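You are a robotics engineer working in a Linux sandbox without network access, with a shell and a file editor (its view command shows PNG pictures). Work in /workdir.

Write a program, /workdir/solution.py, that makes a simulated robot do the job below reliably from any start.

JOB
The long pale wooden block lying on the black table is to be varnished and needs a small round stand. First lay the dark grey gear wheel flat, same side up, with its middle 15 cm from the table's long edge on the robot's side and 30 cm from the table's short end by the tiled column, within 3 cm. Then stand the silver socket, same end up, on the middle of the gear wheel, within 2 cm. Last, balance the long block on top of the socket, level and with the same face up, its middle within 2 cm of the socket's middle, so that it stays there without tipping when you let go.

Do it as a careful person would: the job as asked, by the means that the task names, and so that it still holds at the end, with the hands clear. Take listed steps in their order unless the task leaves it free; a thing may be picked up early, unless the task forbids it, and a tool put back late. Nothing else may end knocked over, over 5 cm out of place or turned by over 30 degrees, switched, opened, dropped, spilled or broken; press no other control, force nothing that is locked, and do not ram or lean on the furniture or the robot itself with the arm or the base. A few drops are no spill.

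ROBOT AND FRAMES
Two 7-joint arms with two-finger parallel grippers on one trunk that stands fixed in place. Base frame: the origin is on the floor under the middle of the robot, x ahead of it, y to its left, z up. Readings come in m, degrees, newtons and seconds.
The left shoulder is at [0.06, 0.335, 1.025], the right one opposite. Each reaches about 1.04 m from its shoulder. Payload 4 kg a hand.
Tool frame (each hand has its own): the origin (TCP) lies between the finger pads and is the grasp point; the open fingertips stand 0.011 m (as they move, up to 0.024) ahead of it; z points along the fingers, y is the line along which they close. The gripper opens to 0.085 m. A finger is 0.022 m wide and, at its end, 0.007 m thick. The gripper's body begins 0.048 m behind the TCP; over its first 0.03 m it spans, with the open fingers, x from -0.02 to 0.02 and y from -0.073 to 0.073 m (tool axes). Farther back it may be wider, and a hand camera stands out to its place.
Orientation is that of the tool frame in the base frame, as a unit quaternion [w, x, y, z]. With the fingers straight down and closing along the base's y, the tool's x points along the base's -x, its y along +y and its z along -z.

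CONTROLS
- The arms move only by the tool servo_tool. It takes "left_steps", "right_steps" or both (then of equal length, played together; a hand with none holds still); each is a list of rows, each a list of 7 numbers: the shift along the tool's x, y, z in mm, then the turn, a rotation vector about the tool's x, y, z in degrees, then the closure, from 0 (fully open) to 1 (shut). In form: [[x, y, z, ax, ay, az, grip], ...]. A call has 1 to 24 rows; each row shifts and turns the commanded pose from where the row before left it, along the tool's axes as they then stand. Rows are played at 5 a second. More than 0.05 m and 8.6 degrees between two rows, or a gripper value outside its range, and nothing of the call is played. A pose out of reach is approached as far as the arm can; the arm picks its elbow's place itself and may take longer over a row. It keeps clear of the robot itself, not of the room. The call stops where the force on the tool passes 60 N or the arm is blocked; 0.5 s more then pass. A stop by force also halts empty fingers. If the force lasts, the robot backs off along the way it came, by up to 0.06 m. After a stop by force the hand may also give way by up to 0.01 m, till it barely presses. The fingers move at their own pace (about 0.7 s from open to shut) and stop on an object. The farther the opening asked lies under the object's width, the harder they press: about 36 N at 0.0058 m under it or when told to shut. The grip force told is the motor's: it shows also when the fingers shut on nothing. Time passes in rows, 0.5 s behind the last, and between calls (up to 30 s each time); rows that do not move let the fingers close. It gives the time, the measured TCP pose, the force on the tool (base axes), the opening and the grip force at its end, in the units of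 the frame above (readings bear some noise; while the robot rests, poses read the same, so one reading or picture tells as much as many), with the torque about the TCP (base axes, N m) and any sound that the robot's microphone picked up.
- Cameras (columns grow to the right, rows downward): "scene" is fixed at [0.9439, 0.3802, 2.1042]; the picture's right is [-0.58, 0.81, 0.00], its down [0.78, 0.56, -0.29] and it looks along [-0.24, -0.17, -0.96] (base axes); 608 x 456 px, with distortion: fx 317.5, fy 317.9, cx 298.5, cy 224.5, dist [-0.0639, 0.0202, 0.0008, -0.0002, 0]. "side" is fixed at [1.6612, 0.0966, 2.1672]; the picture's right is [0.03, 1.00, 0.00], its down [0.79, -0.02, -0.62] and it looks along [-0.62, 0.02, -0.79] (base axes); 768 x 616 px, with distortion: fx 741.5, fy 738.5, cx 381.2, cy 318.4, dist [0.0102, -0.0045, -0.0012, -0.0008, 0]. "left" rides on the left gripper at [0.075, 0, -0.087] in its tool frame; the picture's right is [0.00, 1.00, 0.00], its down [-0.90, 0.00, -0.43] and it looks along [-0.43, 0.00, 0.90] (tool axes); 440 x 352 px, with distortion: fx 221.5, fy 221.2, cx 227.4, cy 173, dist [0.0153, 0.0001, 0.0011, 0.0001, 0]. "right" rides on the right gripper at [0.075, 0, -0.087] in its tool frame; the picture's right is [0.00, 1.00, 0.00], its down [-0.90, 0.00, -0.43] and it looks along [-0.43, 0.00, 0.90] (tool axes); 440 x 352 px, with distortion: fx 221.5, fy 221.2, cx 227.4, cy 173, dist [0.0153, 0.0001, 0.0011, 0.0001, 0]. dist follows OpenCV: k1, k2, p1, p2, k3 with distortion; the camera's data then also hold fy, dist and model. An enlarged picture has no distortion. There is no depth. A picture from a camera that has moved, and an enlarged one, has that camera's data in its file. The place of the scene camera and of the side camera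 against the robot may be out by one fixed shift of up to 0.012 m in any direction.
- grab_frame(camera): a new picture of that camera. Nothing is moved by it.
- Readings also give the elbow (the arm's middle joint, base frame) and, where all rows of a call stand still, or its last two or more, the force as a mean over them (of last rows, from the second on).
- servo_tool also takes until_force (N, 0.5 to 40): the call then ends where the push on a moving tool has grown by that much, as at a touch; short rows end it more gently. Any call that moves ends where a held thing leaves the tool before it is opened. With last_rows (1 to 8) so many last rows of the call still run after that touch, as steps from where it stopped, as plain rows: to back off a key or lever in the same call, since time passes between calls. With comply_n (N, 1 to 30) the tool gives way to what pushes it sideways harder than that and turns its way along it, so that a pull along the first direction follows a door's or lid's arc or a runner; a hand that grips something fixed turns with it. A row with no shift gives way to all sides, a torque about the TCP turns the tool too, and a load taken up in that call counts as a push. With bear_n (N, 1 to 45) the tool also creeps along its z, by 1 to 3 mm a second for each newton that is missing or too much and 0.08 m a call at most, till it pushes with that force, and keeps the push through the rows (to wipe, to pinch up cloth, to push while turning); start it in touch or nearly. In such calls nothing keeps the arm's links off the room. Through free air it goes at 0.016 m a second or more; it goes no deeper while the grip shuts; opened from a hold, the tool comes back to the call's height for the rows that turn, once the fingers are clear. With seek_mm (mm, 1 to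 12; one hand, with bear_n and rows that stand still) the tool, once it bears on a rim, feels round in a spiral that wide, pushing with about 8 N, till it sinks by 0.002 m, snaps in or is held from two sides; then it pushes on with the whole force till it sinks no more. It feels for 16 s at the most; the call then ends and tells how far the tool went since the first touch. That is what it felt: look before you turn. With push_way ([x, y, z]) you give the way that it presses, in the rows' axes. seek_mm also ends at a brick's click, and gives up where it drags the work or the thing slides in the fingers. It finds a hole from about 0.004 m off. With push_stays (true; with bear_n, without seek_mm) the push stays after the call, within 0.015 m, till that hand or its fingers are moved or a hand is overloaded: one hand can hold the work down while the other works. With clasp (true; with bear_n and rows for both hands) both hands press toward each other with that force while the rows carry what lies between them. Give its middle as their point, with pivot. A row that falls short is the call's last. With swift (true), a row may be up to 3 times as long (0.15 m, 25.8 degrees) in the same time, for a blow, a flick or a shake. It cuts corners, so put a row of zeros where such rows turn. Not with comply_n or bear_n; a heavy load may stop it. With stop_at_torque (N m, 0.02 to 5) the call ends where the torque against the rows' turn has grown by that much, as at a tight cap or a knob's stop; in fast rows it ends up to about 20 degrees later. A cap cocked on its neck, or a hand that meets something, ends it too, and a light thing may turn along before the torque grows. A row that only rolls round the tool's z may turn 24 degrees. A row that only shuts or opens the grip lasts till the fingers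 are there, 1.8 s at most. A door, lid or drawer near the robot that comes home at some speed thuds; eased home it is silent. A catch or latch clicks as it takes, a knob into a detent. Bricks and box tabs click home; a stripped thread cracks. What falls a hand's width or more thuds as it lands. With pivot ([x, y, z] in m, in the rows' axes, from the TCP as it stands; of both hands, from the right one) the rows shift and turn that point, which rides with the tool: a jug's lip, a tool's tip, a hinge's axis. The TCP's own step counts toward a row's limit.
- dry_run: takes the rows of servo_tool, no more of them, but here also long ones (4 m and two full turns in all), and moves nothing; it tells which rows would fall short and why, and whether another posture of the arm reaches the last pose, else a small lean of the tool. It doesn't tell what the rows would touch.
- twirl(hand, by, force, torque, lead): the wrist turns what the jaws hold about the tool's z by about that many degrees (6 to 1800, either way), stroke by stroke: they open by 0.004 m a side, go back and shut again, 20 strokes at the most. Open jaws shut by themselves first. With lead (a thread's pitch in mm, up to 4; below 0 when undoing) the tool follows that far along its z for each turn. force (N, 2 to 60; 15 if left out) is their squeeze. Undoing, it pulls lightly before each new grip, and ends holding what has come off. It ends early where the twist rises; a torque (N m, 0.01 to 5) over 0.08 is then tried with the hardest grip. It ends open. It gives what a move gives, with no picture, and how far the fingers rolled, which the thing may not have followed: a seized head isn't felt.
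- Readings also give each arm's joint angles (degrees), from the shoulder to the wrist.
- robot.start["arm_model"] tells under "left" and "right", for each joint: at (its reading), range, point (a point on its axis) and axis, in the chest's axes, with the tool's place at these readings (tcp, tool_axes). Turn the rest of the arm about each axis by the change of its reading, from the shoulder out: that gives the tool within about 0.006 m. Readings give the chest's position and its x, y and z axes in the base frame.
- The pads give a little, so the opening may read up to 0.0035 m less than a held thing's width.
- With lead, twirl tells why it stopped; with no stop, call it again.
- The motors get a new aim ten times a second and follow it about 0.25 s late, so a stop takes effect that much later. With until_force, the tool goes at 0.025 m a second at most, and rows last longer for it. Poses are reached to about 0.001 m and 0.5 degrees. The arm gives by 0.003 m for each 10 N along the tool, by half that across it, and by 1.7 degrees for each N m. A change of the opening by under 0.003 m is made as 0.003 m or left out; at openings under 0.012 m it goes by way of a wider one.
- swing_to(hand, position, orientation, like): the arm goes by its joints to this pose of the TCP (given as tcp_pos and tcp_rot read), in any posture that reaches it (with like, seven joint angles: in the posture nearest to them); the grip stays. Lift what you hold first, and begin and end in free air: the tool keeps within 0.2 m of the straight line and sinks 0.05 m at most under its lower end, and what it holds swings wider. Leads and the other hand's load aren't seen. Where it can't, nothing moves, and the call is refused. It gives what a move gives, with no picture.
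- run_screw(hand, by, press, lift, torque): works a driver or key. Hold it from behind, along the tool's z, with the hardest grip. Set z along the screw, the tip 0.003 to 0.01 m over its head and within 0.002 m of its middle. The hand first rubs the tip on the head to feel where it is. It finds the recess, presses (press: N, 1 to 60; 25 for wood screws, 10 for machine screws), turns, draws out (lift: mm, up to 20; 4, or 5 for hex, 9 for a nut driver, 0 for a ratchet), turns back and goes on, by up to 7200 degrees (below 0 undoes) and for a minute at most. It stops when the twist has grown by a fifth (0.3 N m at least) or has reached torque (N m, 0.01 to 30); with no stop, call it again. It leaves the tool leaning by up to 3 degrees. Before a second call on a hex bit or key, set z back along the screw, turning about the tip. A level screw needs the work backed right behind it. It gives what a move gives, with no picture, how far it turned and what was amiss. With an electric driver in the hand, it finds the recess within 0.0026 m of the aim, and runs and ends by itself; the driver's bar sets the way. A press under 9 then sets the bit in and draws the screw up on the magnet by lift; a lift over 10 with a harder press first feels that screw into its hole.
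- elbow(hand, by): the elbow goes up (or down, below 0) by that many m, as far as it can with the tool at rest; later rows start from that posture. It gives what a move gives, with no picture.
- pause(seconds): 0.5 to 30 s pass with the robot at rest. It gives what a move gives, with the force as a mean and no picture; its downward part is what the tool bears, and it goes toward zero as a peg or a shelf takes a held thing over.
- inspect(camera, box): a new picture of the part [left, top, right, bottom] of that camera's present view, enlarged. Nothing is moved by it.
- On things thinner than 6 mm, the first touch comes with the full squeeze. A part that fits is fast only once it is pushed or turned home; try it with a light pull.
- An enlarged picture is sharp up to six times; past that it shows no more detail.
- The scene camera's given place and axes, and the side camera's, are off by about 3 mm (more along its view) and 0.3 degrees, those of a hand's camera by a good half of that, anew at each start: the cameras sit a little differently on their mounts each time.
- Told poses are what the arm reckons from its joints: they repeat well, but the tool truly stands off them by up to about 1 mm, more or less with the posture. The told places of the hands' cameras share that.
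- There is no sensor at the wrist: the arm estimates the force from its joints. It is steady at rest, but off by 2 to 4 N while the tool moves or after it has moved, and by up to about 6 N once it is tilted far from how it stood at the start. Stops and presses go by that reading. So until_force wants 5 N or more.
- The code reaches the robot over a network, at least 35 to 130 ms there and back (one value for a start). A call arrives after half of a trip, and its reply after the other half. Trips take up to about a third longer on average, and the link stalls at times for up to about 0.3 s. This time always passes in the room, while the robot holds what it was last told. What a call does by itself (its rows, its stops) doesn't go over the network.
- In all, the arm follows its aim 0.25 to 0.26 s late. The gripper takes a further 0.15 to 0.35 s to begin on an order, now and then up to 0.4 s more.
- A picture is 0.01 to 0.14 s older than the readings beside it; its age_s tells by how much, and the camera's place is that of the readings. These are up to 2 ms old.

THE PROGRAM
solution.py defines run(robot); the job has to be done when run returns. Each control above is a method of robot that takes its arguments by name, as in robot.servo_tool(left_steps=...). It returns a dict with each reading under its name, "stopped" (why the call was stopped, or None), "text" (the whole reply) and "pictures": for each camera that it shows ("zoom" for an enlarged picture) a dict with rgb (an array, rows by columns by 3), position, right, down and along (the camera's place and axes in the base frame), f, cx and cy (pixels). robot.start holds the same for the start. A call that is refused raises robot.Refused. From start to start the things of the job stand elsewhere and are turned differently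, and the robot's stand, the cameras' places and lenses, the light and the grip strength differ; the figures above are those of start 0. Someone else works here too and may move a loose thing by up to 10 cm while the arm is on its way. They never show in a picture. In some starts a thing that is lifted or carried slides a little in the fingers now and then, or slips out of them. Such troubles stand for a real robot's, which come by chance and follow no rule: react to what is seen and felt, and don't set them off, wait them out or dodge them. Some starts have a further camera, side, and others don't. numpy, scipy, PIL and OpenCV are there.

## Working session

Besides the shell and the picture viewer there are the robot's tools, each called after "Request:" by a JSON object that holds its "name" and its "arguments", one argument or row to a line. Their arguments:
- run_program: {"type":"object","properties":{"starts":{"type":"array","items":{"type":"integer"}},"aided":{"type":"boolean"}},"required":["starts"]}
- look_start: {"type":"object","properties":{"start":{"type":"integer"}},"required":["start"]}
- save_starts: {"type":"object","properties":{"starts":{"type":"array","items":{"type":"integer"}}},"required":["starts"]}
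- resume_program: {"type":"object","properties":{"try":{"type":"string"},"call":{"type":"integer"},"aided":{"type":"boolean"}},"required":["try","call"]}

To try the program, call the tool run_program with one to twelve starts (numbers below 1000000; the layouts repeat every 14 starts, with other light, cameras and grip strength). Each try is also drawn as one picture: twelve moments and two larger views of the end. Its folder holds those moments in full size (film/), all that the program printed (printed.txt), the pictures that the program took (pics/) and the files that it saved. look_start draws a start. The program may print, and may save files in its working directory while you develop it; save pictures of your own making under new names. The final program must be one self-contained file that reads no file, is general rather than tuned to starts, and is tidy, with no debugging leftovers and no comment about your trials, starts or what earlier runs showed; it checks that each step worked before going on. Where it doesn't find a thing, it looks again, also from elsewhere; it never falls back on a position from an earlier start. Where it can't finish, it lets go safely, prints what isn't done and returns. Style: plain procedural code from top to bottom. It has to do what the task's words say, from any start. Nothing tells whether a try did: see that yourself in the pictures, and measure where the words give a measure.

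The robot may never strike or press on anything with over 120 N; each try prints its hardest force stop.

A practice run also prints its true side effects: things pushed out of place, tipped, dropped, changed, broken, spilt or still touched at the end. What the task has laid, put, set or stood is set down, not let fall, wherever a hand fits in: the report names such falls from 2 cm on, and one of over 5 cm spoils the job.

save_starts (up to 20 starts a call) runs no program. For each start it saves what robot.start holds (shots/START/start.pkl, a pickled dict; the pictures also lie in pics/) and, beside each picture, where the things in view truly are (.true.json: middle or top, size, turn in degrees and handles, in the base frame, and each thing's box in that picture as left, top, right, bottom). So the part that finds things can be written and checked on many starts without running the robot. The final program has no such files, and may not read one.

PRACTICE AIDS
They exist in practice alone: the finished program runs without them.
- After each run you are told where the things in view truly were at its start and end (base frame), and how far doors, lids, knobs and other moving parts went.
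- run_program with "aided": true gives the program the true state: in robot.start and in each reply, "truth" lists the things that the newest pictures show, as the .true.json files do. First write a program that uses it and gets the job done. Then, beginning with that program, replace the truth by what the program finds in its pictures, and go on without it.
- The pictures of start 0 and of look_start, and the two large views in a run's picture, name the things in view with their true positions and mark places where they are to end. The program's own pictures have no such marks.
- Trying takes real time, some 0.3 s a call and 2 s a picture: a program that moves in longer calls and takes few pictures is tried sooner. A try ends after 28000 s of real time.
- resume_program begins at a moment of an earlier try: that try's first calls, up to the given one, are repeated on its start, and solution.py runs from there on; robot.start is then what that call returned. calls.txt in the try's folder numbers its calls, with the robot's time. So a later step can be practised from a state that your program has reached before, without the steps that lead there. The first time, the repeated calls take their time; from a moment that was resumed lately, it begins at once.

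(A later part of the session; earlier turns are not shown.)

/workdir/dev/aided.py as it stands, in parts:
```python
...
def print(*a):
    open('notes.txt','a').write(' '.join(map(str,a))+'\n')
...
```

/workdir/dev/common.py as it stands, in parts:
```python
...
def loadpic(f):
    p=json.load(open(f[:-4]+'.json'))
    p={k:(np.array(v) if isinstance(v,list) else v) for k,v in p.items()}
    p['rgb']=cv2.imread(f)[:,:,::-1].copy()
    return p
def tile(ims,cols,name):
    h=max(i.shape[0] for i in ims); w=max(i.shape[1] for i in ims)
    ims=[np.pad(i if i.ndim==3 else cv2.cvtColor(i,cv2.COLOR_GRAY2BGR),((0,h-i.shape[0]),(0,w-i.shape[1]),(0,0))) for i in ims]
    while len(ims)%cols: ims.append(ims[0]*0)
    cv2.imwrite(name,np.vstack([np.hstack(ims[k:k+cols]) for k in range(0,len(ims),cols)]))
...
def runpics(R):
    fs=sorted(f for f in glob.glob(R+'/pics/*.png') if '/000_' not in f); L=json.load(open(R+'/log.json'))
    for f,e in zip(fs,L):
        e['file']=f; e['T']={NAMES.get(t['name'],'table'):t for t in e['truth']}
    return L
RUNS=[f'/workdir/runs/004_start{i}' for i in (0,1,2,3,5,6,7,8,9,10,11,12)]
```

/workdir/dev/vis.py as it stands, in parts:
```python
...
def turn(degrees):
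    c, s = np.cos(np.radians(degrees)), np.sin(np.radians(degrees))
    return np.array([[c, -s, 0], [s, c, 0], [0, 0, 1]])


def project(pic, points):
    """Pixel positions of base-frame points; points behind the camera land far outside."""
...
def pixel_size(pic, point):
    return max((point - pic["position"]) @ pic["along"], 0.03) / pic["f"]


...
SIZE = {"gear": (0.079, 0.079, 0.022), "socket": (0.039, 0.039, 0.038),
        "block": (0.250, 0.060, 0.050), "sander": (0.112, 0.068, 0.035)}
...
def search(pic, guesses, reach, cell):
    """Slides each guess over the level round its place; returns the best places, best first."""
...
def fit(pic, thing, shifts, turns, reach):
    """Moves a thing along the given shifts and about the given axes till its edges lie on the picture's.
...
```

```bash
cd /workdir && ls dev runs && cat dev/vis.py && cat dev/ev1.py && cat dev/common.py
```

```text
dev:
aided.py
col.py
common.py
ev1.py
mont.py
o1.py
o2.py
o3.py
out
t1.py
tab.py
tile.py
vis.py

runs:
002_start1
003_start4
004_start0
004_start1
004_start10
004_start11
004_start12
004_start2
004_start3
004_start5
004_start6
004_start7
004_start8
004_start9
import numpy as np, cv2
from scipy.spatial.transform import Rotation
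from scipy.ndimage import map_coordinates, gaussian_filter1d

TABLE_Z = 0.80
TABLE_DEPTH, TABLE_LENGTH = 0.525, 1.19


def turn(degrees):
    c, s = np.cos(np.radians(degrees)), np.sin(np.radians(degrees))
    return np.array([[c, -s, 0], [s, c, 0], [0, 0, 1]])


def project(pic, points):
    """Pixel positions of base-frame points; points behind the camera land far outside."""
    d = np.asarray(points, float) - pic["position"]
    depth = d @ pic["along"]
    safe = np.maximum(depth, 0.01)
    x = np.clip(d @ pic["right"] / safe, -2, 2)
    y = np.clip(d @ pic["down"] / safe, -2, 2)
    if pic.get("dist") is not None:
        k1, k2, p1, p2, k3 = pic["dist"]
        r2 = x * x + y * y
        gain = 1 + np.minimum(r2, 2) * (k1 + np.minimum(r2, 2) * (k2 + np.minimum(r2, 2) * k3))
        x, y = (x * gain + 2 * p1 * x * y + p2 * (r2 + 2 * x * x),
                y * gain + p1 * (r2 + 2 * y * y) + 2 * p2 * x * y)
    pixels = np.stack([pic["f"] * x + pic["cx"], pic.get("fy", pic["f"]) * y + pic["cy"]], -1)
    return np.where((depth > 0.01)[..., None], pixels, -1e4)


def in_picture(pic, pixels, margin=2):
    height, width = pic["rgb"].shape[:2]
    return ((pixels > margin) & (pixels < [width - 1 - margin, height - 1 - margin])).all(-1)


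def pixel_size(pic, point):
    return max((point - pic["position"]) @ pic["along"], 0.03) / pic["f"]


def shades(pic, blur):
    """The picture on a logarithmic scale, so that dark and bright edges weigh alike."""
    return np.log(cv2.GaussianBlur(pic["rgb"].astype(np.float32), (0, 0), blur) + 12)


def top_view(pic, origin, yaw, xs, ys):
    """The picture laid onto a level grid, and which cells of the grid it covers."""
    grid = origin + np.stack(np.meshgrid(xs, ys, [0.0], indexing="ij"), -1)[:, :, 0] @ turn(yaw).T
    pixels = project(pic, grid).astype(np.float32)
    seen = in_picture(pic, pixels)
    middle = grid[seen].mean(0) if seen.any() else origin
    blur = max(0.5, 0.5 * (xs[1] - xs[0]) / pixel_size(pic, middle))
    return cv2.remap(shades(pic, blur), pixels[..., 0], pixels[..., 1], cv2.INTER_LINEAR), seen


def step_across(view, seen, axis):
    """How much darker and how much less blue the view gets along an axis, over four cells."""
    change = np.roll(view, 2, axis) - np.roll(view, -2, axis)
    valid = np.roll(seen, 2, axis) & np.roll(seen, -2, axis)
    np.moveaxis(valid, axis, 0)[[0, 1, -2, -1]] = False
    return change.mean(-1) * valid, (change[..., 2] - change[..., 1]) * valid, valid


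def peak(positions, scores):
    """The middle of the highest hump."""
    near = np.abs(positions - positions[np.argmax(scores)]) < 3.5 * (positions[1] - positions[0])
    weights = np.maximum(scores - 0.6 * scores.max(), 0) * near + 1e-12 * near
    return float(positions @ weights / weights.sum())


def rough_table(pic):
    """Where a rectangle of the table's size lies best on the edges in a wide picture."""
    cell = 0.006
    xs, ys = np.arange(-0.35, 0.90, cell), np.arange(-1.0, 1.4, cell)
    deep, long = round(TABLE_DEPTH / cell), round(TABLE_LENGTH / cell)
    origin = np.array([0.5, 0.0, TABLE_Z])
    best = (-np.inf, None)
    for yaw in np.arange(-25.0, 25.1, 1.0):
        view, seen = top_view(pic, origin, yaw, xs, ys)
        inward = step_across(view, seen, 0)[0]
        darker, bluer, _ = step_across(view, seen, 1)
        near = np.cumsum(np.clip(inward, -0.4, 0.4), 1)[:-deep]
        far = np.cumsum(np.clip(-inward, -0.1, 0.3), 1)[deep:]
        right = np.cumsum(np.clip(darker + 3 * bluer, -0.4, 0.4), 0)[:, :-long]
        left = np.cumsum(np.clip(-darker, -0.1, 0.3), 0)[:, long:]
        rough = np.cumsum(np.cumsum(np.minimum(np.hypot(inward, darker), 0.5), 0), 1)
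        half = rough[deep - 4:-4] - rough[4:4 - deep]
        score = ((near + far)[:, long:] - (near + far)[:, :-long]
                 + 1.5 * ((right + left)[deep:] - (right + left)[:-deep])
                 - 0.02 * (half[:, deep:deep - long] - half[:, 4:4 - long]))
        i, j = np.unravel_index(np.argmax(score), score.shape)
        if score[i, j] > best[0]:
            best = (score[i, j], dict(corner=origin + turn(yaw) @ [xs[i], ys[j], 0], yaw=float(yaw)))
    return best[1]


def fit_table(pic, table, cell, length):
    """Measures the long edge on the robot's side and the end by the column near a known place."""
    xs, ys = np.arange(-0.045, 0.045, cell), np.arange(0.0, length, cell)
    best = (0.0, 0.0, 0.0)
    for yaw in table["yaw"] + np.arange(-1.5, 1.6, 0.25) * (length > 0.5):
        view, seen = top_view(pic, table["corner"], yaw, xs, ys)
        rows = np.clip(step_across(view, seen, 0)[0], -0.6, 0.6).mean(1)
        best = max(best, (rows.max(), yaw, peak(xs, rows)))
    long_step, yaw, x = best
    view, seen = top_view(pic, table["corner"], yaw, np.arange(x + 0.004, x + 0.45 * length, cell), xs)
    darker, bluer, valid = step_across(view, seen, 1)
    columns = np.clip(darker + 3 * bluer, -0.5, 0.5).sum(0) / np.maximum(valid.sum(0), 0.3 * len(valid))
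    if long_step < 0.08 or columns.max() < 0.08:
        return None
    return dict(corner=table["corner"] + turn(yaw) @ [x, peak(xs, columns), 0], yaw=float(yaw),q=(long_step,columns.max()))


SIZE = {"gear": (0.079, 0.079, 0.022), "socket": (0.039, 0.039, 0.038),
        "block": (0.250, 0.060, 0.050), "sander": (0.112, 0.068, 0.035)}
ON_ITS_SIDE = np.array([[0.0, 0, 1], [0, 1, 0], [-1, 0, 0]])


def circle(radius, z, count):
    a = np.linspace(0, 2 * np.pi, count, endpoint=False)
    return np.c_[radius * np.cos(a), radius * np.sin(a), np.full(count, z), -np.sin(a), np.cos(a), 0 * a]


def line(start, end, count):
    way = (end - start) / np.linalg.norm(end - start)
    return np.c_[start + np.outer((np.arange(count) + 0.5) / count, end - start), np.tile(way, (count, 1))]


def gear_edges(eye):
    a = np.arange(49) * np.pi / 24
    radius = np.where(np.arange(49) % 2, 0.0342, 0.0387)
    teeth = np.c_[radius * np.cos(a), radius * np.sin(a), np.full(49, 0.0035)]
    return np.vstack([circle(0.011, 0.011, 24), circle(0.0194, 0.0105, 24)]
                     + [line(p, q, 2) for p, q in zip(teeth, teeth[1:])])


def rim_edges(eye):
    return np.vstack([circle(0.0146, 0.019, 40), circle(0.0185, 0.0188, 40)])


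def tube_edges(eye):
    """The outline of the socket and what shows of its two ends."""
    edges = []
    for end in (1, -1):
        rim = circle(0.0190, end * 0.0183, 36)
        if end * eye[2] < 0.019:
            rim = rim[rim[:, :2] @ eye[:2] > 0]
        elif end > 0:
            edges.append(circle(0.0146, 0.019, 30))
        edges.append(rim)
    for side in (1, -1):
        a = np.arctan2(eye[1], eye[0]) + side * np.arccos(0.0194 / max(np.hypot(*eye[:2]), 0.02))
        x, y = 0.0194 * np.cos(a), 0.0194 * np.sin(a)
        edges.append(line(np.array([x, y, -0.017]), np.array([x, y, 0.017]), 12))
    return np.vstack(edges)


def block_edges(eye):
    """The outline of the chamfered block, running round it always the same way."""
    signs = np.array([[x, y, z] for x in (1, -1) for y in (1, -1) for z in (1, -1)])
    corners = np.vstack([signs * (np.array(SIZE["block"]) / 2 - 0.003 * (1 - axis)) for axis in np.eye(3)])
    across = np.linalg.svd(eye[None])[2][1]
    rays = corners - eye
    flat = np.c_[rays @ across, rays @ np.cross(-eye / np.linalg.norm(eye), across)]
    depth = np.maximum(-(rays @ eye) / np.linalg.norm(eye), 0.002)
    hull = corners[cv2.convexHull((flat / depth[:, None]).astype(np.float32), returnPoints=False)[:, 0]]
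    return np.vstack([line(p, q, int(min(np.linalg.norm(q - p) / 0.003, 50)))
                      for p, q in zip(hull, np.roll(hull, -1, 0)) if np.linalg.norm(q - p) > 0.01])


def is_upright(thing):
    return thing["rot"][2, 2] > np.cos(np.radians(8))


def edges_of(thing, eye):
    """Points on the edges of a thing that show from the eye, and the edges' directions."""
    model = {"gear": gear_edges, "block": block_edges,
             "socket": rim_edges if thing["rot"][2, 2] > 0.7 else tube_edges}[thing["name"]]
    edges = model((eye - thing["pos"]) @ thing["rot"])
    return thing["pos"] + edges[:, :3] @ thing["rot"].T, edges[:, 3:] @ thing["rot"].T


def edge_field(grey, seen):
    """Edge directions as doubled angles, strong edges counting about 1 and grain about 0."""
    slope = cv2.Sobel(grey, cv2.CV_32F, 1, 0) + 1j * cv2.Sobel(grey, cv2.CV_32F, 0, 1)
    seen = cv2.erode(seen.astype(np.uint8), np.ones((3, 3), np.uint8)) > 0
    grain = np.median(np.abs(slope[seen])) if seen.any() else 1.0
    return (slope ** 2 / (np.abs(slope) ** 2 + (2 * grain + 0.01) ** 2) * seen).astype(np.complex64)


def search(pic, guesses, reach, cell):
    """Slides each guess over the level round its place; returns the best places, best first."""
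    middle, eye = guesses[0]["pos"], pic["position"]
    n, rim = int(reach / cell), int(0.045 / cell)
    axis = np.arange(-n - rim, n + rim + 1) * cell
    fields, best, which = {}, np.full((2 * n + 1, 2 * n + 1), -1.0), np.zeros((2 * n + 1, 2 * n + 1), int)
    for k, guess in enumerate(guesses):
        points, ways = edges_of(guess, eye)
        levels = np.round((points[:, 2] - points[:, 2].max()) / 0.007) * 0.007 + round(points[:, 2].max(), 3)
        rays = points - eye
        spots = np.round((eye + rays * ((levels - eye[2]) / rays[:, 2])[:, None] - middle)[:, :2] / cell).astype(int)
        flat = ways - rays * (ways[:, 2] / rays[:, 2])[:, None]
        doubled = -np.exp(-2j * np.arctan2(flat[:, 0], flat[:, 1]))
        total = np.zeros(best.shape, np.float32)
        for level, (i, j), wanted in zip(np.round(levels, 3), np.clip(spots, -rim, rim) + rim, doubled):
            if level not in fields:
                view, seen = top_view(pic, np.r_[middle[:2], level], 0, axis, axis)
                field = edge_field(cv2.GaussianBlur(view.mean(-1), (0, 0), 0.6), seen)
                fields[level] = field.real.copy(), field.imag.copy()
            for part, weight in zip(fields[level], (wanted.real, wanted.imag)):
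                total += np.float32(weight / len(points)) * part[i:i + 2 * n + 1, j:j + 2 * n + 1]
        which[total > best] = k
        best = np.maximum(best, total)
    found = []
    for _ in range(4):
        i, j = np.unravel_index(np.argmax(best), best.shape)
        found.append(dict(guesses[which[i, j]], pos=middle + [(i - n) * cell, (j - n) * cell, 0], score=best[i, j]))
        cv2.circle(best, (int(j), int(i)), int(0.008 / cell), -1, -1)
    return found


def fit(pic, thing, shifts, turns, reach):
    """Moves a thing along the given shifts and about the given axes till its edges lie on the picture's.

    The result's score is the share of its edges that the picture bears out.
    """
    thing = dict(thing)
    size = pixel_size(pic, thing["pos"])
    blur = max(0.8, 0.0003 / size)
    logs = shades(pic, blur)
    signed = thing["name"] == "block"
    grey = logs.mean(-1) + (logs[..., 0] - logs[..., 2]) * (2 if signed else 0)
    for span in np.maximum(reach / size * np.array([1, 1, 0.7, 0.5, 0.3, 0.2, 0.2]), 2 * blur):
        points, ways = edges_of(thing, pic["position"])
        pixels = project(pic, points)
        keep = in_picture(pic, pixels)
        if keep.sum() < 20:
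            return dict(thing, score=0.0, shown=0.0)
        points, ways, pixels = points[keep], ways[keep], pixels[keep]
        along = project(pic, points + 1e-4 * ways) - pixels
        normal = along[:, ::-1] * [1, -1] / np.maximum(np.linalg.norm(along, axis=1), 1e-9)[:, None]
        offsets = np.arange(-span, span + 0.01, 0.25 * blur)
        probe = pixels[:, None] + offsets[:, None] * normal[:, None]
        slopes = [map_coordinates(grey, (probe - blur * way[:, None] / 2).T[::-1], order=1, mode="nearest").T
                  - map_coordinates(grey, (probe + blur * way[:, None] / 2).T[::-1], order=1, mode="nearest").T
                  for way in (normal, normal[:, ::-1] * [1, -1])]
        strength = np.maximum((slopes[0] if signed else np.abs(slopes[0])) - np.abs(slopes[1]), 0)
        at = np.argmax(strength * np.exp(-0.7 * (offsets / span) ** 2), 1)
        miss, height = offsets[at], strength[np.arange(len(at)), at]
        weight = height ** 2 / (height ** 2 + (0.06 if signed else 0.015) ** 2)
        motions = [np.tile(way, (len(points), 1)) for way in shifts]
        motions += [np.cross(way, points - thing["pos"]) / 0.03 for way in turns]
        jacobian = np.stack([((project(pic, points + 1e-5 * m) - pixels) * normal).sum(1) / 1e-5 for m in motions], 1)
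        step = np.zeros(len(motions))
        for _ in range(4):
            w = weight / (1 + ((miss - jacobian @ step) / (0.35 * span)) ** 2)
            step = np.linalg.solve(jacobian.T @ (w[:, None] * jacobian) + 0.02 / size ** 2 * np.eye(len(step)),
                                   jacobian.T @ (w * miss))
        thing["pos"] = thing["pos"] + step[:len(shifts)] @ np.reshape(shifts, (-1, 3))
        spin = step[len(shifts):] @ np.reshape(turns, (-1, 3)) / 0.03
        thing["rot"] = Rotation.from_rotvec(spin).as_matrix() @ thing["rot"]
    borne_out = weight * (np.abs(miss - jacobian @ step) < max(0.6 * span, 0.0007 / size))
    return dict(thing, score=float(borne_out.mean()), shown=float(keep.mean()))
import sys,time; sys.path.insert(0,'/workdir/dev')
from common import load,tile,loadpic,runpics,RUNS
from vis import *
np.set_printoptions(suppress=True,precision=2,linewidth=200)
X,Y,Z=np.eye(3)
from collections import defaultdict
O=defaultdict(list)
for R in RUNS:
    L=runpics(R); top=L[0]['T']['table']['top']; o=np.array([top[0]-0.2625,top[1]-0.595,0.8]); k=0
    for e in L:
        if e['tag']=='tile':
            c=o+[(0.14,0.40)[k//2],(0.12,0.42)[k%2],0]; k+=1; names=['gear','socket']; reach=0.16
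        elif e['tag'] in('look gear','look socket') and not e['zoom']:
            names=[e['tag'][5:]]; c=np.array(e['T'][names[0]]['centre'])+[0.01,0.01,0]; reach=0.11
        else: continue
        p=loadpic(e['file'])
        for n in names:
            T=(L[0]['T'] if e['tag']=='tile' else e['T'])[n]
            if T['tilt']>5: continue
            tr=np.array(T['centre']); t0=time.time()
            g=[dict(name=n,pos=np.r_[c[:2],0.8+SIZE[n][2]/2],rot=turn(a)) for a in ((0,3.75,7.5,11.25) if n=='gear' else (0,))]
            F=search(p,g,reach,0.001); t1=time.time()
            for f in F:
                q=fit(p,f,[X,Y],[Z] if n=='gear' else [],0.002)
                d=np.linalg.norm(q['pos'][:2]-tr[:2]); other=np.linalg.norm(q['pos'][:2]-L[0]['T']['gear']['centre'][:2])<0.04 and n=='socket'
                O[n,e['tag'][:4],'ongear' if other else 'true' if d<(0.025 if e['tag']=='tile' else 0.006) and f is F[0] else 'false' if d>0.03 else 'near'].append([int(R.split('start')[1]),f['score'],q['score'],q['shown'],*(1000*(q['pos']-tr)[:2]),t1-t0,time.time()-t1])
for k in sorted(O):
    a=np.array(O[k]); print(k,len(a),'min',a.min(0)[1:],'max',a.max(0)[1:6], 'starts',len(set(a[:,0])))
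    if k[2]=='true': print(a[np.argsort(a[:,1])[:3]])
import pickle,cv2,numpy as np,json
def load(i):
    s=pickle.load(open(f'/workdir/shots/{i}/start.pkl','rb'))
    t={}
    for c in s['pictures']:
        for th in json.load(open(f'/workdir/shots/{i}/pics/000_{c}.true.json'))['things']:
            t[th['name']]=th
    return s,t
def project(p,P):
    P=np.asarray(P,float); d=P-np.asarray(p['position'])
    z=d@np.asarray(p['along']); x=d@np.asarray(p['right'])/z; y=d@np.asarray(p['down'])/z
    if p.get('dist') is not None:
        k1,k2,p1,p2,k3=p['dist']; r2=x*x+y*y; g=1+r2*(k1+r2*(k2+r2*k3))
        x,y=x*g+2*p1*x*y+p2*(r2+2*x*x), y*g+p1*(r2+2*y*y)+2*p2*x*y
    return np.stack([p['f']*x+p['cx'],p.get('fy',p['f'])*y+p['cy']],-1)
def ortho(p,x0,x1,y0,y1,z,res):
    xs=np.arange(x0,x1,res); ys=np.arange(y0,y1,res)
    X,Y=np.meshgrid(xs,ys,indexing='ij')
    uv=project(p,np.stack([X,Y,X*0+z],-1)).astype(np.float32)
    return cv2.remap(p['rgb'],uv[...,0],uv[...,1],cv2.INTER_CUBIC)
def loadpic(f):
    p=json.load(open(f[:-4]+'.json'))
    p={k:(np.array(v) if isinstance(v,list) else v) for k,v in p.items()}
    p['rgb']=cv2.imread(f)[:,:,::-1].copy()
    return p
def tile(ims,cols,name):
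    h=max(i.shape[0] for i in ims); w=max(i.shape[1] for i in ims)
    ims=[np.pad(i if i.ndim==3 else cv2.cvtColor(i,cv2.COLOR_GRAY2BGR),((0,h-i.shape[0]),(0,w-i.shape[1]),(0,0))) for i in ims]
    while len(ims)%cols: ims.append(ims[0]*0)
    cv2.imwrite(name,np.vstack([np.hstack(ims[k:k+cols]) for k in range(0,len(ims),cols)]))
import glob
NAMES={'gear wheel':'gear','socket':'socket','wooden block':'block','sanding block':'sander'}
def runpics(R):
    fs=sorted(f for f in glob.glob(R+'/pics/*.png') if '/000_' not in f); L=json.load(open(R+'/log.json'))
    for f,e in zip(fs,L):
        e['file']=f; e['T']={NAMES.get(t['name'],'table'):t for t in e['truth']}
    return L
RUNS=[f'/workdir/runs/004_start{i}' for i in (0,1,2,3,5,6,7,8,9,10,11,12)]
```

```bash
cd /workdir && cat dev/aided.py
```

```text
import numpy as np, cv2, json
from scipy.spatial.transform import Rotation

TABLE_Z=0.80
SIZE={'gear':(0.0774,0.022),'socket':(0.039,0.038),'block':(0.060,0.050)}
SHOULDER={'left':np.array([0.06,0.335,1.025]),'right':np.array([0.06,-0.335,1.025])}
UPPER,FORE,HAND=0.4208,0.3143,0.3095
S={}
def print(*a):
    open('notes.txt','a').write(' '.join(map(str,a))+'\n')
def project(p,P):
    P=np.asarray(P,float); d=P-np.asarray(p['position'])
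    z=d@np.asarray(p['along']); x=d@np.asarray(p['right'])/z; y=d@np.asarray(p['down'])/z
    if p.get('dist') is not None:
        k1,k2,p1,p2,k3=p['dist']; r2=x*x+y*y; g=1+r2*(k1+r2*(k2+r2*k3))
        x,y=x*g+2*p1*x*y+p2*(r2+2*x*x), y*g+p1*(r2+2*y*y)+2*p2*x*y
    return np.stack([p['f']*x+p['cx'],p.get('fy',p['f'])*y+p['cy']],-1)
def axes(pose):
    a,t=np.radians(pose[3:5])
    return np.array([[np.cos(t)*np.cos(a),np.sin(a),np.sin(t)*np.cos(a)],[np.cos(t)*np.sin(a),-np.cos(a),np.sin(t)*np.sin(a)],[np.sin(t),0,-np.cos(t)]])
def tip(w): return 0.011+0.057*(np.sqrt(1-((w/2-0.005)/0.057)**2)-0.753)
def joints(hand,pose,sw=0):
    R=axes(pose); W=pose[:3]-HAND*R[:,2]; Sh=SHOULDER[hand]
    d=np.linalg.norm(W-Sh); u=(W-Sh)/d
    a=min((UPPER**2-FORE**2+d*d)/(2*d),UPPER); up=np.array([0,0,1.])-u[2]*u; up/=np.linalg.norm(up)
    E=Sh+a*u+np.sqrt(UPPER**2-a*a)*(up*np.cos(sw)+np.cross(u,up)*np.sin(sw))
    f=(W-E)/np.linalg.norm(W-E)
    return E,W,d,np.degrees(np.arccos(f@R[:,2]))
def body(hand,pose,w):
    t=tip(w); pts=[]
    for s in (-1,1):
        for x in (-0.007,0.007):
            pts+=[(x,s*(w/2+0.004),t-0.004,0.0045),(x,s*(w/2+0.006),t-0.02,0.006),(x,s*(w/2+0.012),t-0.04,0.011)]
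        pts+=[(0,s*(0.012+w/2),-0.055,0.021),(0,s*0.05,-0.075,0.023)]
    pts+=[(0,0,-0.07,0.022),(0,0,-0.11,0.042),(0,0,-0.16,0.045),(0,0,-0.21,0.045),(0,0,-0.26,0.048),(0.075,0,-0.1,0.035),(0.06,0.025,-0.165,0.03),(0.06,-0.025,-0.165,0.03)]
    pts=np.array(pts); P=pose[:3]+pts[:,:3]@axes(pose).T
    L=[]
    for sw in (-0.7,0,0.7):
        E,W,d,b=joints(hand,pose,sw)
        L+=[np.linspace(SHOULDER[hand],E,5)[2:],np.linspace(E,W,6)[1:]]
    L=np.vstack(L)
    return np.vstack([P,L]),np.r_[pts[:,3],np.full(len(L),0.06)]
def gap(P,r,ob):
    c,s=np.cos(np.radians(ob['yaw'])),np.sin(np.radians(ob['yaw']))
    q=np.abs((P[:,:2]-ob['pos'][:2])@np.array([[c,-s],[s,c]]))-ob['half']
    dxy=np.linalg.norm(np.maximum(q,0),axis=1)-ob['round']; dz=P[:,2]-ob['top']
    return (np.hypot(np.maximum(dxy,0),np.maximum(dz,0))-r).min()
def obstacles(skip):
    return [o for n,o in S['things'].items() if n not in skip]
def cost(hand,pose,w,obs):
    E,W,d,b=joints(hand,pose)
    if d>0.722 or d<0.33 or b>108: return np.inf
    rel=pose[3]-np.degrees(np.arctan2(*(W-SHOULDER[hand])[1::-1]))
    if abs(rel)>140: return np.inf
    P,r=body(hand,pose,w)
    if (P[:,2]-r)[r>0.02].min()<TABLE_Z+0.008: return np.inf
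    c=max(0,d-0.66)**2/0.03**2+(rel/90)**2+(rel*np.sin(np.radians(pose[4]))/30)**2+max(0,30-b)/10
    for o in obs:
        g=gap(P,r,o)
        if g<o['keep']: return np.inf
        c+=3*max(0,1-(g-o['keep'])/0.04)**2
    return c
def grasp_pose(name,pos,az,tilt):
    w=SIZE[name][0]; t=tip(w); th=np.radians(abs(tilt))
    low=t*np.cos(th)+0.011*np.sin(th)
    z=pos[2]+low+{'gear':0.003,'socket':0.006,'block':0.016}[name]
    ahead=(t-0.015)*np.sin(np.radians(tilt))
    return np.array([pos[0]-ahead*np.cos(np.radians(az)),pos[1]-ahead*np.sin(np.radians(az)),z,az,tilt])
def back(pose,d):
    return np.r_[pose[:3]-d*axes(pose)[:,2],pose[3:]]
def view(hand,name,g):
    p=back(g,0.10 if name!='block' else 0.18)
    if name=='block': p[:3]+=0.02*axes(g)[:,0]
    while joints(hand,p)[2]>0.712:
        u=SHOULDER[hand]-joints(hand,p)[1]; p[:2]+=0.005*u[:2]/np.linalg.norm(u[:2])
    return p
def over(hand,p,z):
    p=np.r_[p[:2],max(p[2],z),p[3:]]
    while joints(hand,p)[2]>0.712:
        u=SHOULDER[hand]-joints(hand,p)[1]; p[:2]+=0.005*u[:2]/np.linalg.norm(u[:2])
    return p
OPEN={'gear':0.085,'socket':0.068,'block':0.085}
def plan(name,goal,skip):
    th=S['things'][name]; obs=obstacles([name]); obs2=obstacles([name]+skip); best=(np.inf,)
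    azs=np.arange(-120,121,10.)
    for hand in ('left','right'):
        for tilt in (np.arange(-20,41,10.) if name=='block' else np.arange(0,66,5.)):
            def best_of(pos,azs,obs,ref=None):
                out=(np.inf,None)
                for az in azs:
                    g=grasp_pose(name,pos,az,tilt)
                    c=cost(hand,g,OPEN[name],obs)
                    if ref is not None: c+=((az-ref)/90)**2
                    if c<out[0]:
                        c+=0.3*cost(hand,back(g,0.05),OPEN[name],obs)
                        if c<out[0]: out=(c,g)
                return out
            c1,g1=best_of(th['pos'],[(th['yaw']+k) for k in (-360,-180,0,180)] if name=='block' else azs,obs)
            if g1 is None: continue
            c2,g2=best_of(goal,azs,obs2,g1[3])
            c=c1+c2+(tilt/25)**2
            if c<best[0]: best=(c,hand,g1,g2)
    return best
def note(r):
    if 'left_tcp_pos' in r: S['r']=r
    return r
def now(hand):
    r=S['r']; q=r[hand+'_tcp_rot']
    return np.array(r[hand+'_tcp_pos']),Rotation.from_quat([q[1],q[2],q[3],q[0]]).as_matrix()
def move(robot,hand,pose,step=0.04,turn=8,tag='',**kw):
    p,R=now(hand); a=S[hand].copy(); a[:3]=p
    n=int(np.ceil(max(np.linalg.norm(pose[:3]-p)/step,np.hypot(*(pose[3:]-a[3:]))/(turn-1),1)))
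    rows=[]
    for k in range(1,n+1):
        q=a+(pose-a)*k/n; R2=axes(q)
        rows.append([*(1000*R.T@(q[:3]-p)),*Rotation.from_matrix(R.T@R2).as_rotvec(degrees=True),S[hand+'grip']])
        p,R=q[:3],R2
    for k in range(0,n,24):
        r=note(robot.servo_tool(**{hand+'_steps':[[float(x) for x in row] for row in rows[k:k+24]]},**kw))
        if r['stopped']: break
    S[hand]=pose.copy()
    p,R=now(hand); E,W,d,b=joints(hand,pose)
    print(f"{tag:8s} {hand[0]} t={r['time_s']} {np.round(pose,3).tolist()} err {np.round((p-pose[:3])*1000,1)} {np.degrees(Rotation.from_matrix(R.T@axes(pose)).magnitude()):.1f} d={d:.3f} dE {np.round(r[hand+'_elbow']-E,2)} q {np.round(r[hand+'_joint angles']).astype(int)} F {r[hand+'_wrist_force']} T {r[hand+'_torque']} w {r[hand+'_grip_width']} {(r['stopped'] or '')[:120]} {[l for l in r['text'].split(chr(10)) if 'sound' in l or 'hear' in l]}")
    return r
def grip(robot,hand,g):
    S[hand+'grip']=g
    r=note(robot.servo_tool(**{hand+'_steps':[[0,0,0,0,0,0,g]]}))
    print('grip',g,r[hand+'_grip_width'],r[hand+'_grasp_force'],r[hand+'_wrist_force'])
NAMES={'gear wheel':'gear','socket':'socket','wooden block':'block'}
def truth(r):
    for t in r['truth']:
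        if t['name'] in NAMES:
            n=NAMES[t['name']]; w,h=SIZE[n]
            S['things'][n]=dict(pos=np.array([*t['centre'][:2],t['foot_top_z'][0]]),yaw=t['yaw'],half=np.array([0.125,0.03] if n=='block' else [0,0]),round=0 if n=='block' else w/2,top=t['foot_top_z'][1],keep=0.004)
        if 'top' in t: S['corner']=np.array(t['top'][:2])-[0.2625,0.595]
def snap(robot,cam,tag,box=None):
    r=robot.grab_frame(camera=cam) if box is None else robot.inspect(camera=cam,box=[int(b) for b in box])
    S['n']+=1
    S['log'].append(dict(n=S['n'],cam=cam,tag=tag,zoom=box is not None,truth=r['truth'],r={k:v for k,v in S['r'].items() if k.startswith(('left_','right_'))}))
    json.dump(S['log'],open('log.json','w'))
    return r
def zoom(robot,cam,pic,P,size,tag):
    u,v=project(pic,P); h,w=pic['rgb'].shape[:2]
    hw=min(size/2*pic['f']/((P-pic['position'])@pic['along'])*w/h,w/2-1); hh=hw*h/w
    u=np.clip(u,hw,w-hw); v=np.clip(v,hh,h-hh)
    return snap(robot,cam,tag,[u-hw,v-hh,u+hw,v+hh])
def park(robot,hand):
    y=0.40 if hand=='left' else max(-0.335,S['corner'][1]+0.08)
    x=0.06+np.sqrt(0.34**2-(y-SHOULDER[hand][1])**2)
    p=np.array([x,y,1.06,0,0])
    if abs(S[hand][3])>170: move(robot,hand,np.r_[p[:3],S[hand][3:]],tag='park0')
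    move(robot,hand,p,tag='park')
    r=note(robot.elbow(hand=hand,by=0.2)); print('elbow',r['time_s'],r[hand+'_joint angles'],r['stopped'])
def run(robot):
    np.set_printoptions(suppress=True,linewidth=200)
    S.clear(); S.update(things={},r=robot.start,n=0,log=[]); truth(robot.start)
    x0,y0=S['corner']
    S['things']['column']=dict(pos=np.array([x0+0.26,y0-0.34,0]),yaw=0,half=np.array([0.26,0.25]),round=0,top=3,keep=0.02)
    S['things']['sand']=dict(pos=np.array([x0+0.395,y0+0.59,0.8]),yaw=90,half=np.array([0.056,0.034]),round=0,top=0.835,keep=0.004)
    for hand in ('left','right'):
        p,R=now(hand); m=robot.start['arm_model'][hand]
        S[hand]=np.r_[p,180*np.sign(m['at'][6]*m['axis'][6][2]),0]; S[hand+'grip']=0
        print(hand,m['at'],robot.start[hand+'_elbow'])
    for hand in ('left','right'): park(robot,hand)
    sc=snap(robot,'scene','parked')['pictures']['scene']
    for dx in (0.14,0.40):
        for dy in (0.12,0.42):
            zoom(robot,'scene',sc,np.array([x0+dx,y0+dy,0.8]),0.42,'tile')
    p=np.array([x0+0.07,y0+0.17,1.04,0,0]); h=min(('left','right'),key=lambda h:cost(h,p,0.085,obstacles([])))
    move(robot,h,p,tag='corner'); snap(robot,h,'corner'); park(robot,h)
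    goal=np.array([x0+0.15,y0+0.30,TABLE_Z]); skip=[]
    for name in ('gear','socket','block'):
        for attempt in range(3):
            truth(snap(robot,'scene','before '+name))
            if name=='socket': goal=S['things']['gear']['pos']+[0,0,0.026]
            if name=='block': goal=S['things']['socket']['pos']+[0,0,0.038]
            c,hand,g1,g2=plan(name,goal,skip); print('PLAN',name,c,hand,g1,g2)
            S[hand+'grip']=1-OPEN[name]/0.085
            look=view(hand,name,g1)
            move(robot,hand,over(hand,look,0.98),tag='over')
            move(robot,hand,look,tag='look')
            old=S['things'][name]['pos']
            r=snap(robot,hand,'look '+name); truth(r); pic=r['pictures'][hand]
            if name!='block': zoom(robot,hand,pic,S['things'][name]['pos']+[0,0,SIZE[name][1]],0.12,'look '+name)
            if np.linalg.norm(old-S['things'][name]['pos'])>0.004:
                print('MOVED',name,old,S['things'][name]['pos']); move(robot,hand,over(hand,look,0.98),tag='over'); park(robot,hand); continue
            move(robot,hand,back(g1,0.04),tag='pre',step=0.02)
            move(robot,hand,g1,step=0.005,tag='down',until_force=10)
            r=snap(robot,hand,'between '+name); truth(r)
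            if np.linalg.norm(old-S['things'][name]['pos'])>0.004: print('MOVED LATE',name,old,S['things'][name]['pos'])
            grip(robot,hand,1)
            snap(robot,hand,'gripped '+name)
            if name=='block': zoom(robot,'scene',sc,old+[0,0,0.03],0.35,'gripped '+name)
            up=max(0.075,goal[2]-TABLE_Z+0.03)
            move(robot,hand,g1+[0,0,up,0,0],step=0.015,tag='lift')
            r=snap(robot,hand,'lifted '+name); print([t for t in r['truth'] if NAMES.get(t['name'])==name])
            move(robot,hand,np.r_[g2[:2],g1[2]+up,g2[3:]],step=0.025,turn=6,tag='carry')
            move(robot,hand,g2+[0,0,0.015,0,0],step=0.015,tag='lower')
            r=snap(robot,hand,'held '+name); print([t for t in r['truth'] if NAMES.get(t['name'])==name])
            zoom(robot,'scene',sc,goal+[0,0,0.03],0.35,'held '+name)
            if S['r'][hand+'_grip_width']<0.01: print('LOST',name); S[hand+'grip']=0; move(robot,hand,g2+[0,0,0.15,0,0]); park(robot,hand); continue
            move(robot,hand,g2-[0,0,0.005,0,0],step=0.001,tag='set',until_force=6)
            grip(robot,hand,1-OPEN[name]/0.085)
            move(robot,hand,back(g2,0.05),step=0.01,tag='off'); look=view(hand,name,g2)
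            move(robot,hand,look,step=0.015,tag='off')
            r=snap(robot,hand,'placed '+name); print([t for t in r['truth'] if NAMES.get(t['name'])==name])
            move(robot,hand,over(hand,look,1.0),tag='over')
            park(robot,hand)
            break
        skip.append(name)
    zoom(robot,'scene',sc,goal+[0,0,0.03],0.35,'end')
```

```bash
cd /workdir && sed -i 's/np.exp(-2j \* np.arctan2/np.exp(2j * np.arctan2/; s/,q=(long_step,columns.max()))/)/' dev/vis.py && time python3 dev/ev1.py
```

```text
('gear', 'look', 'near') 57 min [  0.18   0.3    1.   -12.51  -8.64   0.06   0.03] max [ 0.31  0.46  1.   11.87 11.92] starts 12
('gear', 'look', 'true') 19 min [ 0.56  0.56  1.   -3.1  -1.23  0.06  0.02] max [0.86 0.96 1.   3.29 4.36] starts 12
[[ 8.    0.56  0.78  1.   -0.97  2.39  0.06  0.02]
 [12.    0.64  0.68  1.    1.22  1.1   0.06  0.02]
 [11.    0.69  0.74  1.   -2.86 -0.26  0.06  0.02]]
('gear', 'tile', 'false') 133 min [   0.09    0.15    0.61 -474.67 -411.96    0.1     0.02] max [  0.33   0.48   1.   451.02 459.97] starts 12
('gear', 'tile', 'near') 43 min [  0.21   0.29   1.   -15.24 -24.29   0.1    0.04] max [ 0.3   0.49  1.   22.38 11.04] starts 12
('gear', 'tile', 'true') 16 min [  0.67   0.69   1.    -8.09 -15.61   0.1    0.02] max [ 0.92  0.94  1.   13.48  3.35] starts 12
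[[ 11.     0.67   0.7    1.    -8.04  -0.05   0.1    0.02]
 [  5.     0.68   0.78   1.     0.89   2.27   0.11   0.02]
 [ 12.     0.73   0.84   1.    -6.29 -10.22   0.1    0.02]]
('socket', 'look', 'false') 14 min [   0.25    0.35    1.   -104.15  -75.53    0.02    0.01] max [  0.71   0.61   1.   114.54 119.09] starts 7
('socket', 'look', 'near') 32 min [  0.22   0.49   1.   -15.1   -6.58   0.02   0.02] max [0.71 0.8  1.   9.26 5.41] starts 10
('socket', 'look', 'true') 14 min [ 0.52  0.58  1.   -4.17 -2.46  0.02  0.01] max [0.94 0.9  1.   4.13 3.11] starts 12
[[ 6.    0.52  0.59  1.   -4.17  3.11  0.02  0.01]
 [ 8.    0.62  0.79  1.   -1.6   1.07  0.02  0.01]
 [ 9.    0.64  0.74  1.    2.    0.53  0.02  0.01]]
('socket', 'tile', 'false') 78 min [   0.16    0.18    0.64 -515.6  -559.63    0.03    0.01] max [  0.61   0.61   1.   278.99 380.18] starts 12
('socket', 'tile', 'near') 41 min [  0.24   0.43   1.   -11.28 -12.06   0.03   0.02] max [ 0.69  0.79  1.   19.52 15.01] starts 12
('socket', 'tile', 'ongear') 55 min [   0.38    0.43    1.   -236.34 -388.47    0.03    0.01] max [  0.72   0.68   1.   310.39 125.79] starts 12
('socket', 'tile', 'true') 18 min [  0.33   0.68   1.    -7.23 -13.45   0.03   0.01] max [ 0.96  0.9   1.   11.46  4.55] starts 12
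[[  7.     0.33   0.69   1.    10.66 -13.45   0.04   0.01]
 [ 12.     0.73   0.75   1.    -6.15  -8.21   0.03   0.01]
 [  7.     0.75   0.68   1.     9.78  -9.28   0.03   0.01]]
real	0m18.424s
user	0m16.196s
sys	0m1.434s
```

```bash
cd /workdir && cat > dev/ev2.py <<'EOF'
import sys,time; sys.path.insert(0,'/workdir/dev')
from common import load,tile,loadpic,runpics,RUNS
from vis import *
np.set_printoptions(suppress=True,precision=2,linewidth=200)
X,Y,Z=np.eye(3)
def crop(p,P,size=0.075,out=150):
    u,v=project(p,P); h=size/2/pixel_size(p,P)
    M=np.array([[2*h/out,0,u-h],[0,2*h/out,v-h]])
    return cv2.warpAffine(p['rgb'][:,:,::-1],M,(out,out),flags=cv2.INTER_CUBIC|cv2.WARP_INVERSE_MAP)
ims=[];fal=[]
for R in RUNS:
    L=runpics(R); top=L[0]['T']['table']['top']; o=np.array([top[0]-0.2625,top[1]-0.595,0.8]); k=0
    for e in L:
        if e['tag']=='tile':
            c=o+[(0.14,0.40)[k//2],(0.12,0.42)[k%2],0]; k+=1; reach=0.16
        elif e['tag'] in('look socket',) and not e['zoom']:
            c=np.array(e['T']['socket']['centre'])+[0.01,0.01,0]; reach=0.11
        else: continue
        p=loadpic(e['file']); n='socket'
        T=(L[0]['T'] if e['tag']=='tile' else e['T'])[n]
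        if T['tilt']>5: continue
        tr=np.array(T['centre'])
        g=[dict(name=n,pos=np.r_[c[:2],0.8+SIZE[n][2]/2],rot=turn(0))]
        F=search(p,g,reach,0.001)
        for f in F:
            q=fit(p,f,[X,Y],[],0.002); d=np.linalg.norm(q['pos'][:2]-tr[:2])
            im=crop(p,q['pos']+[0,0,0.01]); cv2.putText(im,f"{R.split('start')[1]} {e['tag'][:4]} {f['score']:.2f} {q['score']:.2f}",(2,12),0,0.4,(0,255,255))
            if d<0.025 and f is F[0]: ims.append(im)
            elif d>0.03 and f['score']>0.45 and np.linalg.norm(q['pos'][:2]-L[0]['T']['gear']['centre'][:2])>0.04: fal.append(im)
tile(ims+fal,8,'dev/out/a.png'); print(len(ims),len(fal))
EOF
python3 dev/ev2.py
```

```text
32 12
```

View /workdir/dev/out/a.png

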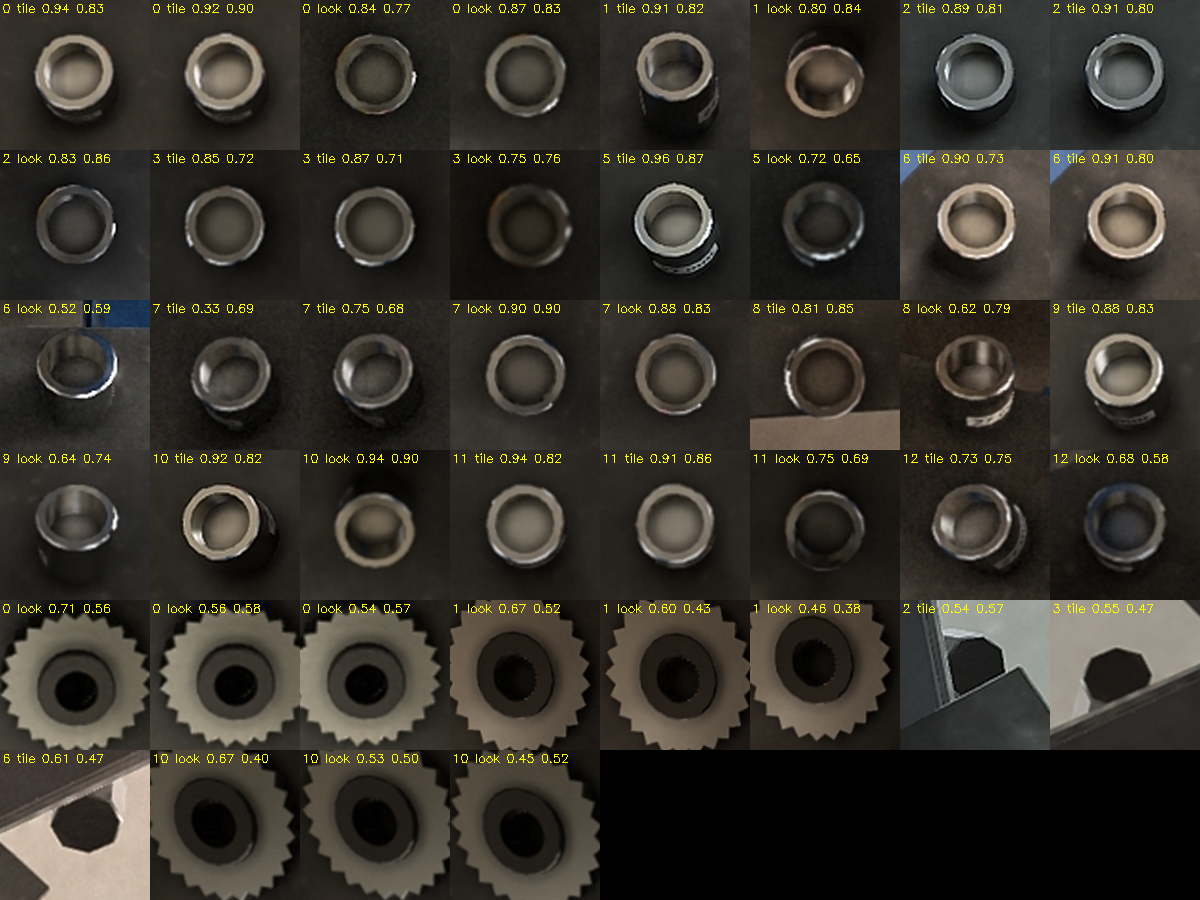

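```bash
cd /workdir && cat > dev/ev3.py <<'EOF'
import sys,time; sys.path.insert(0,'/workdir/dev')
from common import load,tile,loadpic,runpics,RUNS
from vis import *
ims=[]
for R in RUNS[:6]:
    L=runpics(R)
    for tag in ('look gear','between gear'):
        e=[e for e in L if e['tag']==tag and not e['zoom']][-1]
        ims.append(cv2.imread(e['file']))
tile(ims,4,'dev/out/a.png')
EOF
python3 dev/ev3.py
```

```text
(no output)
```

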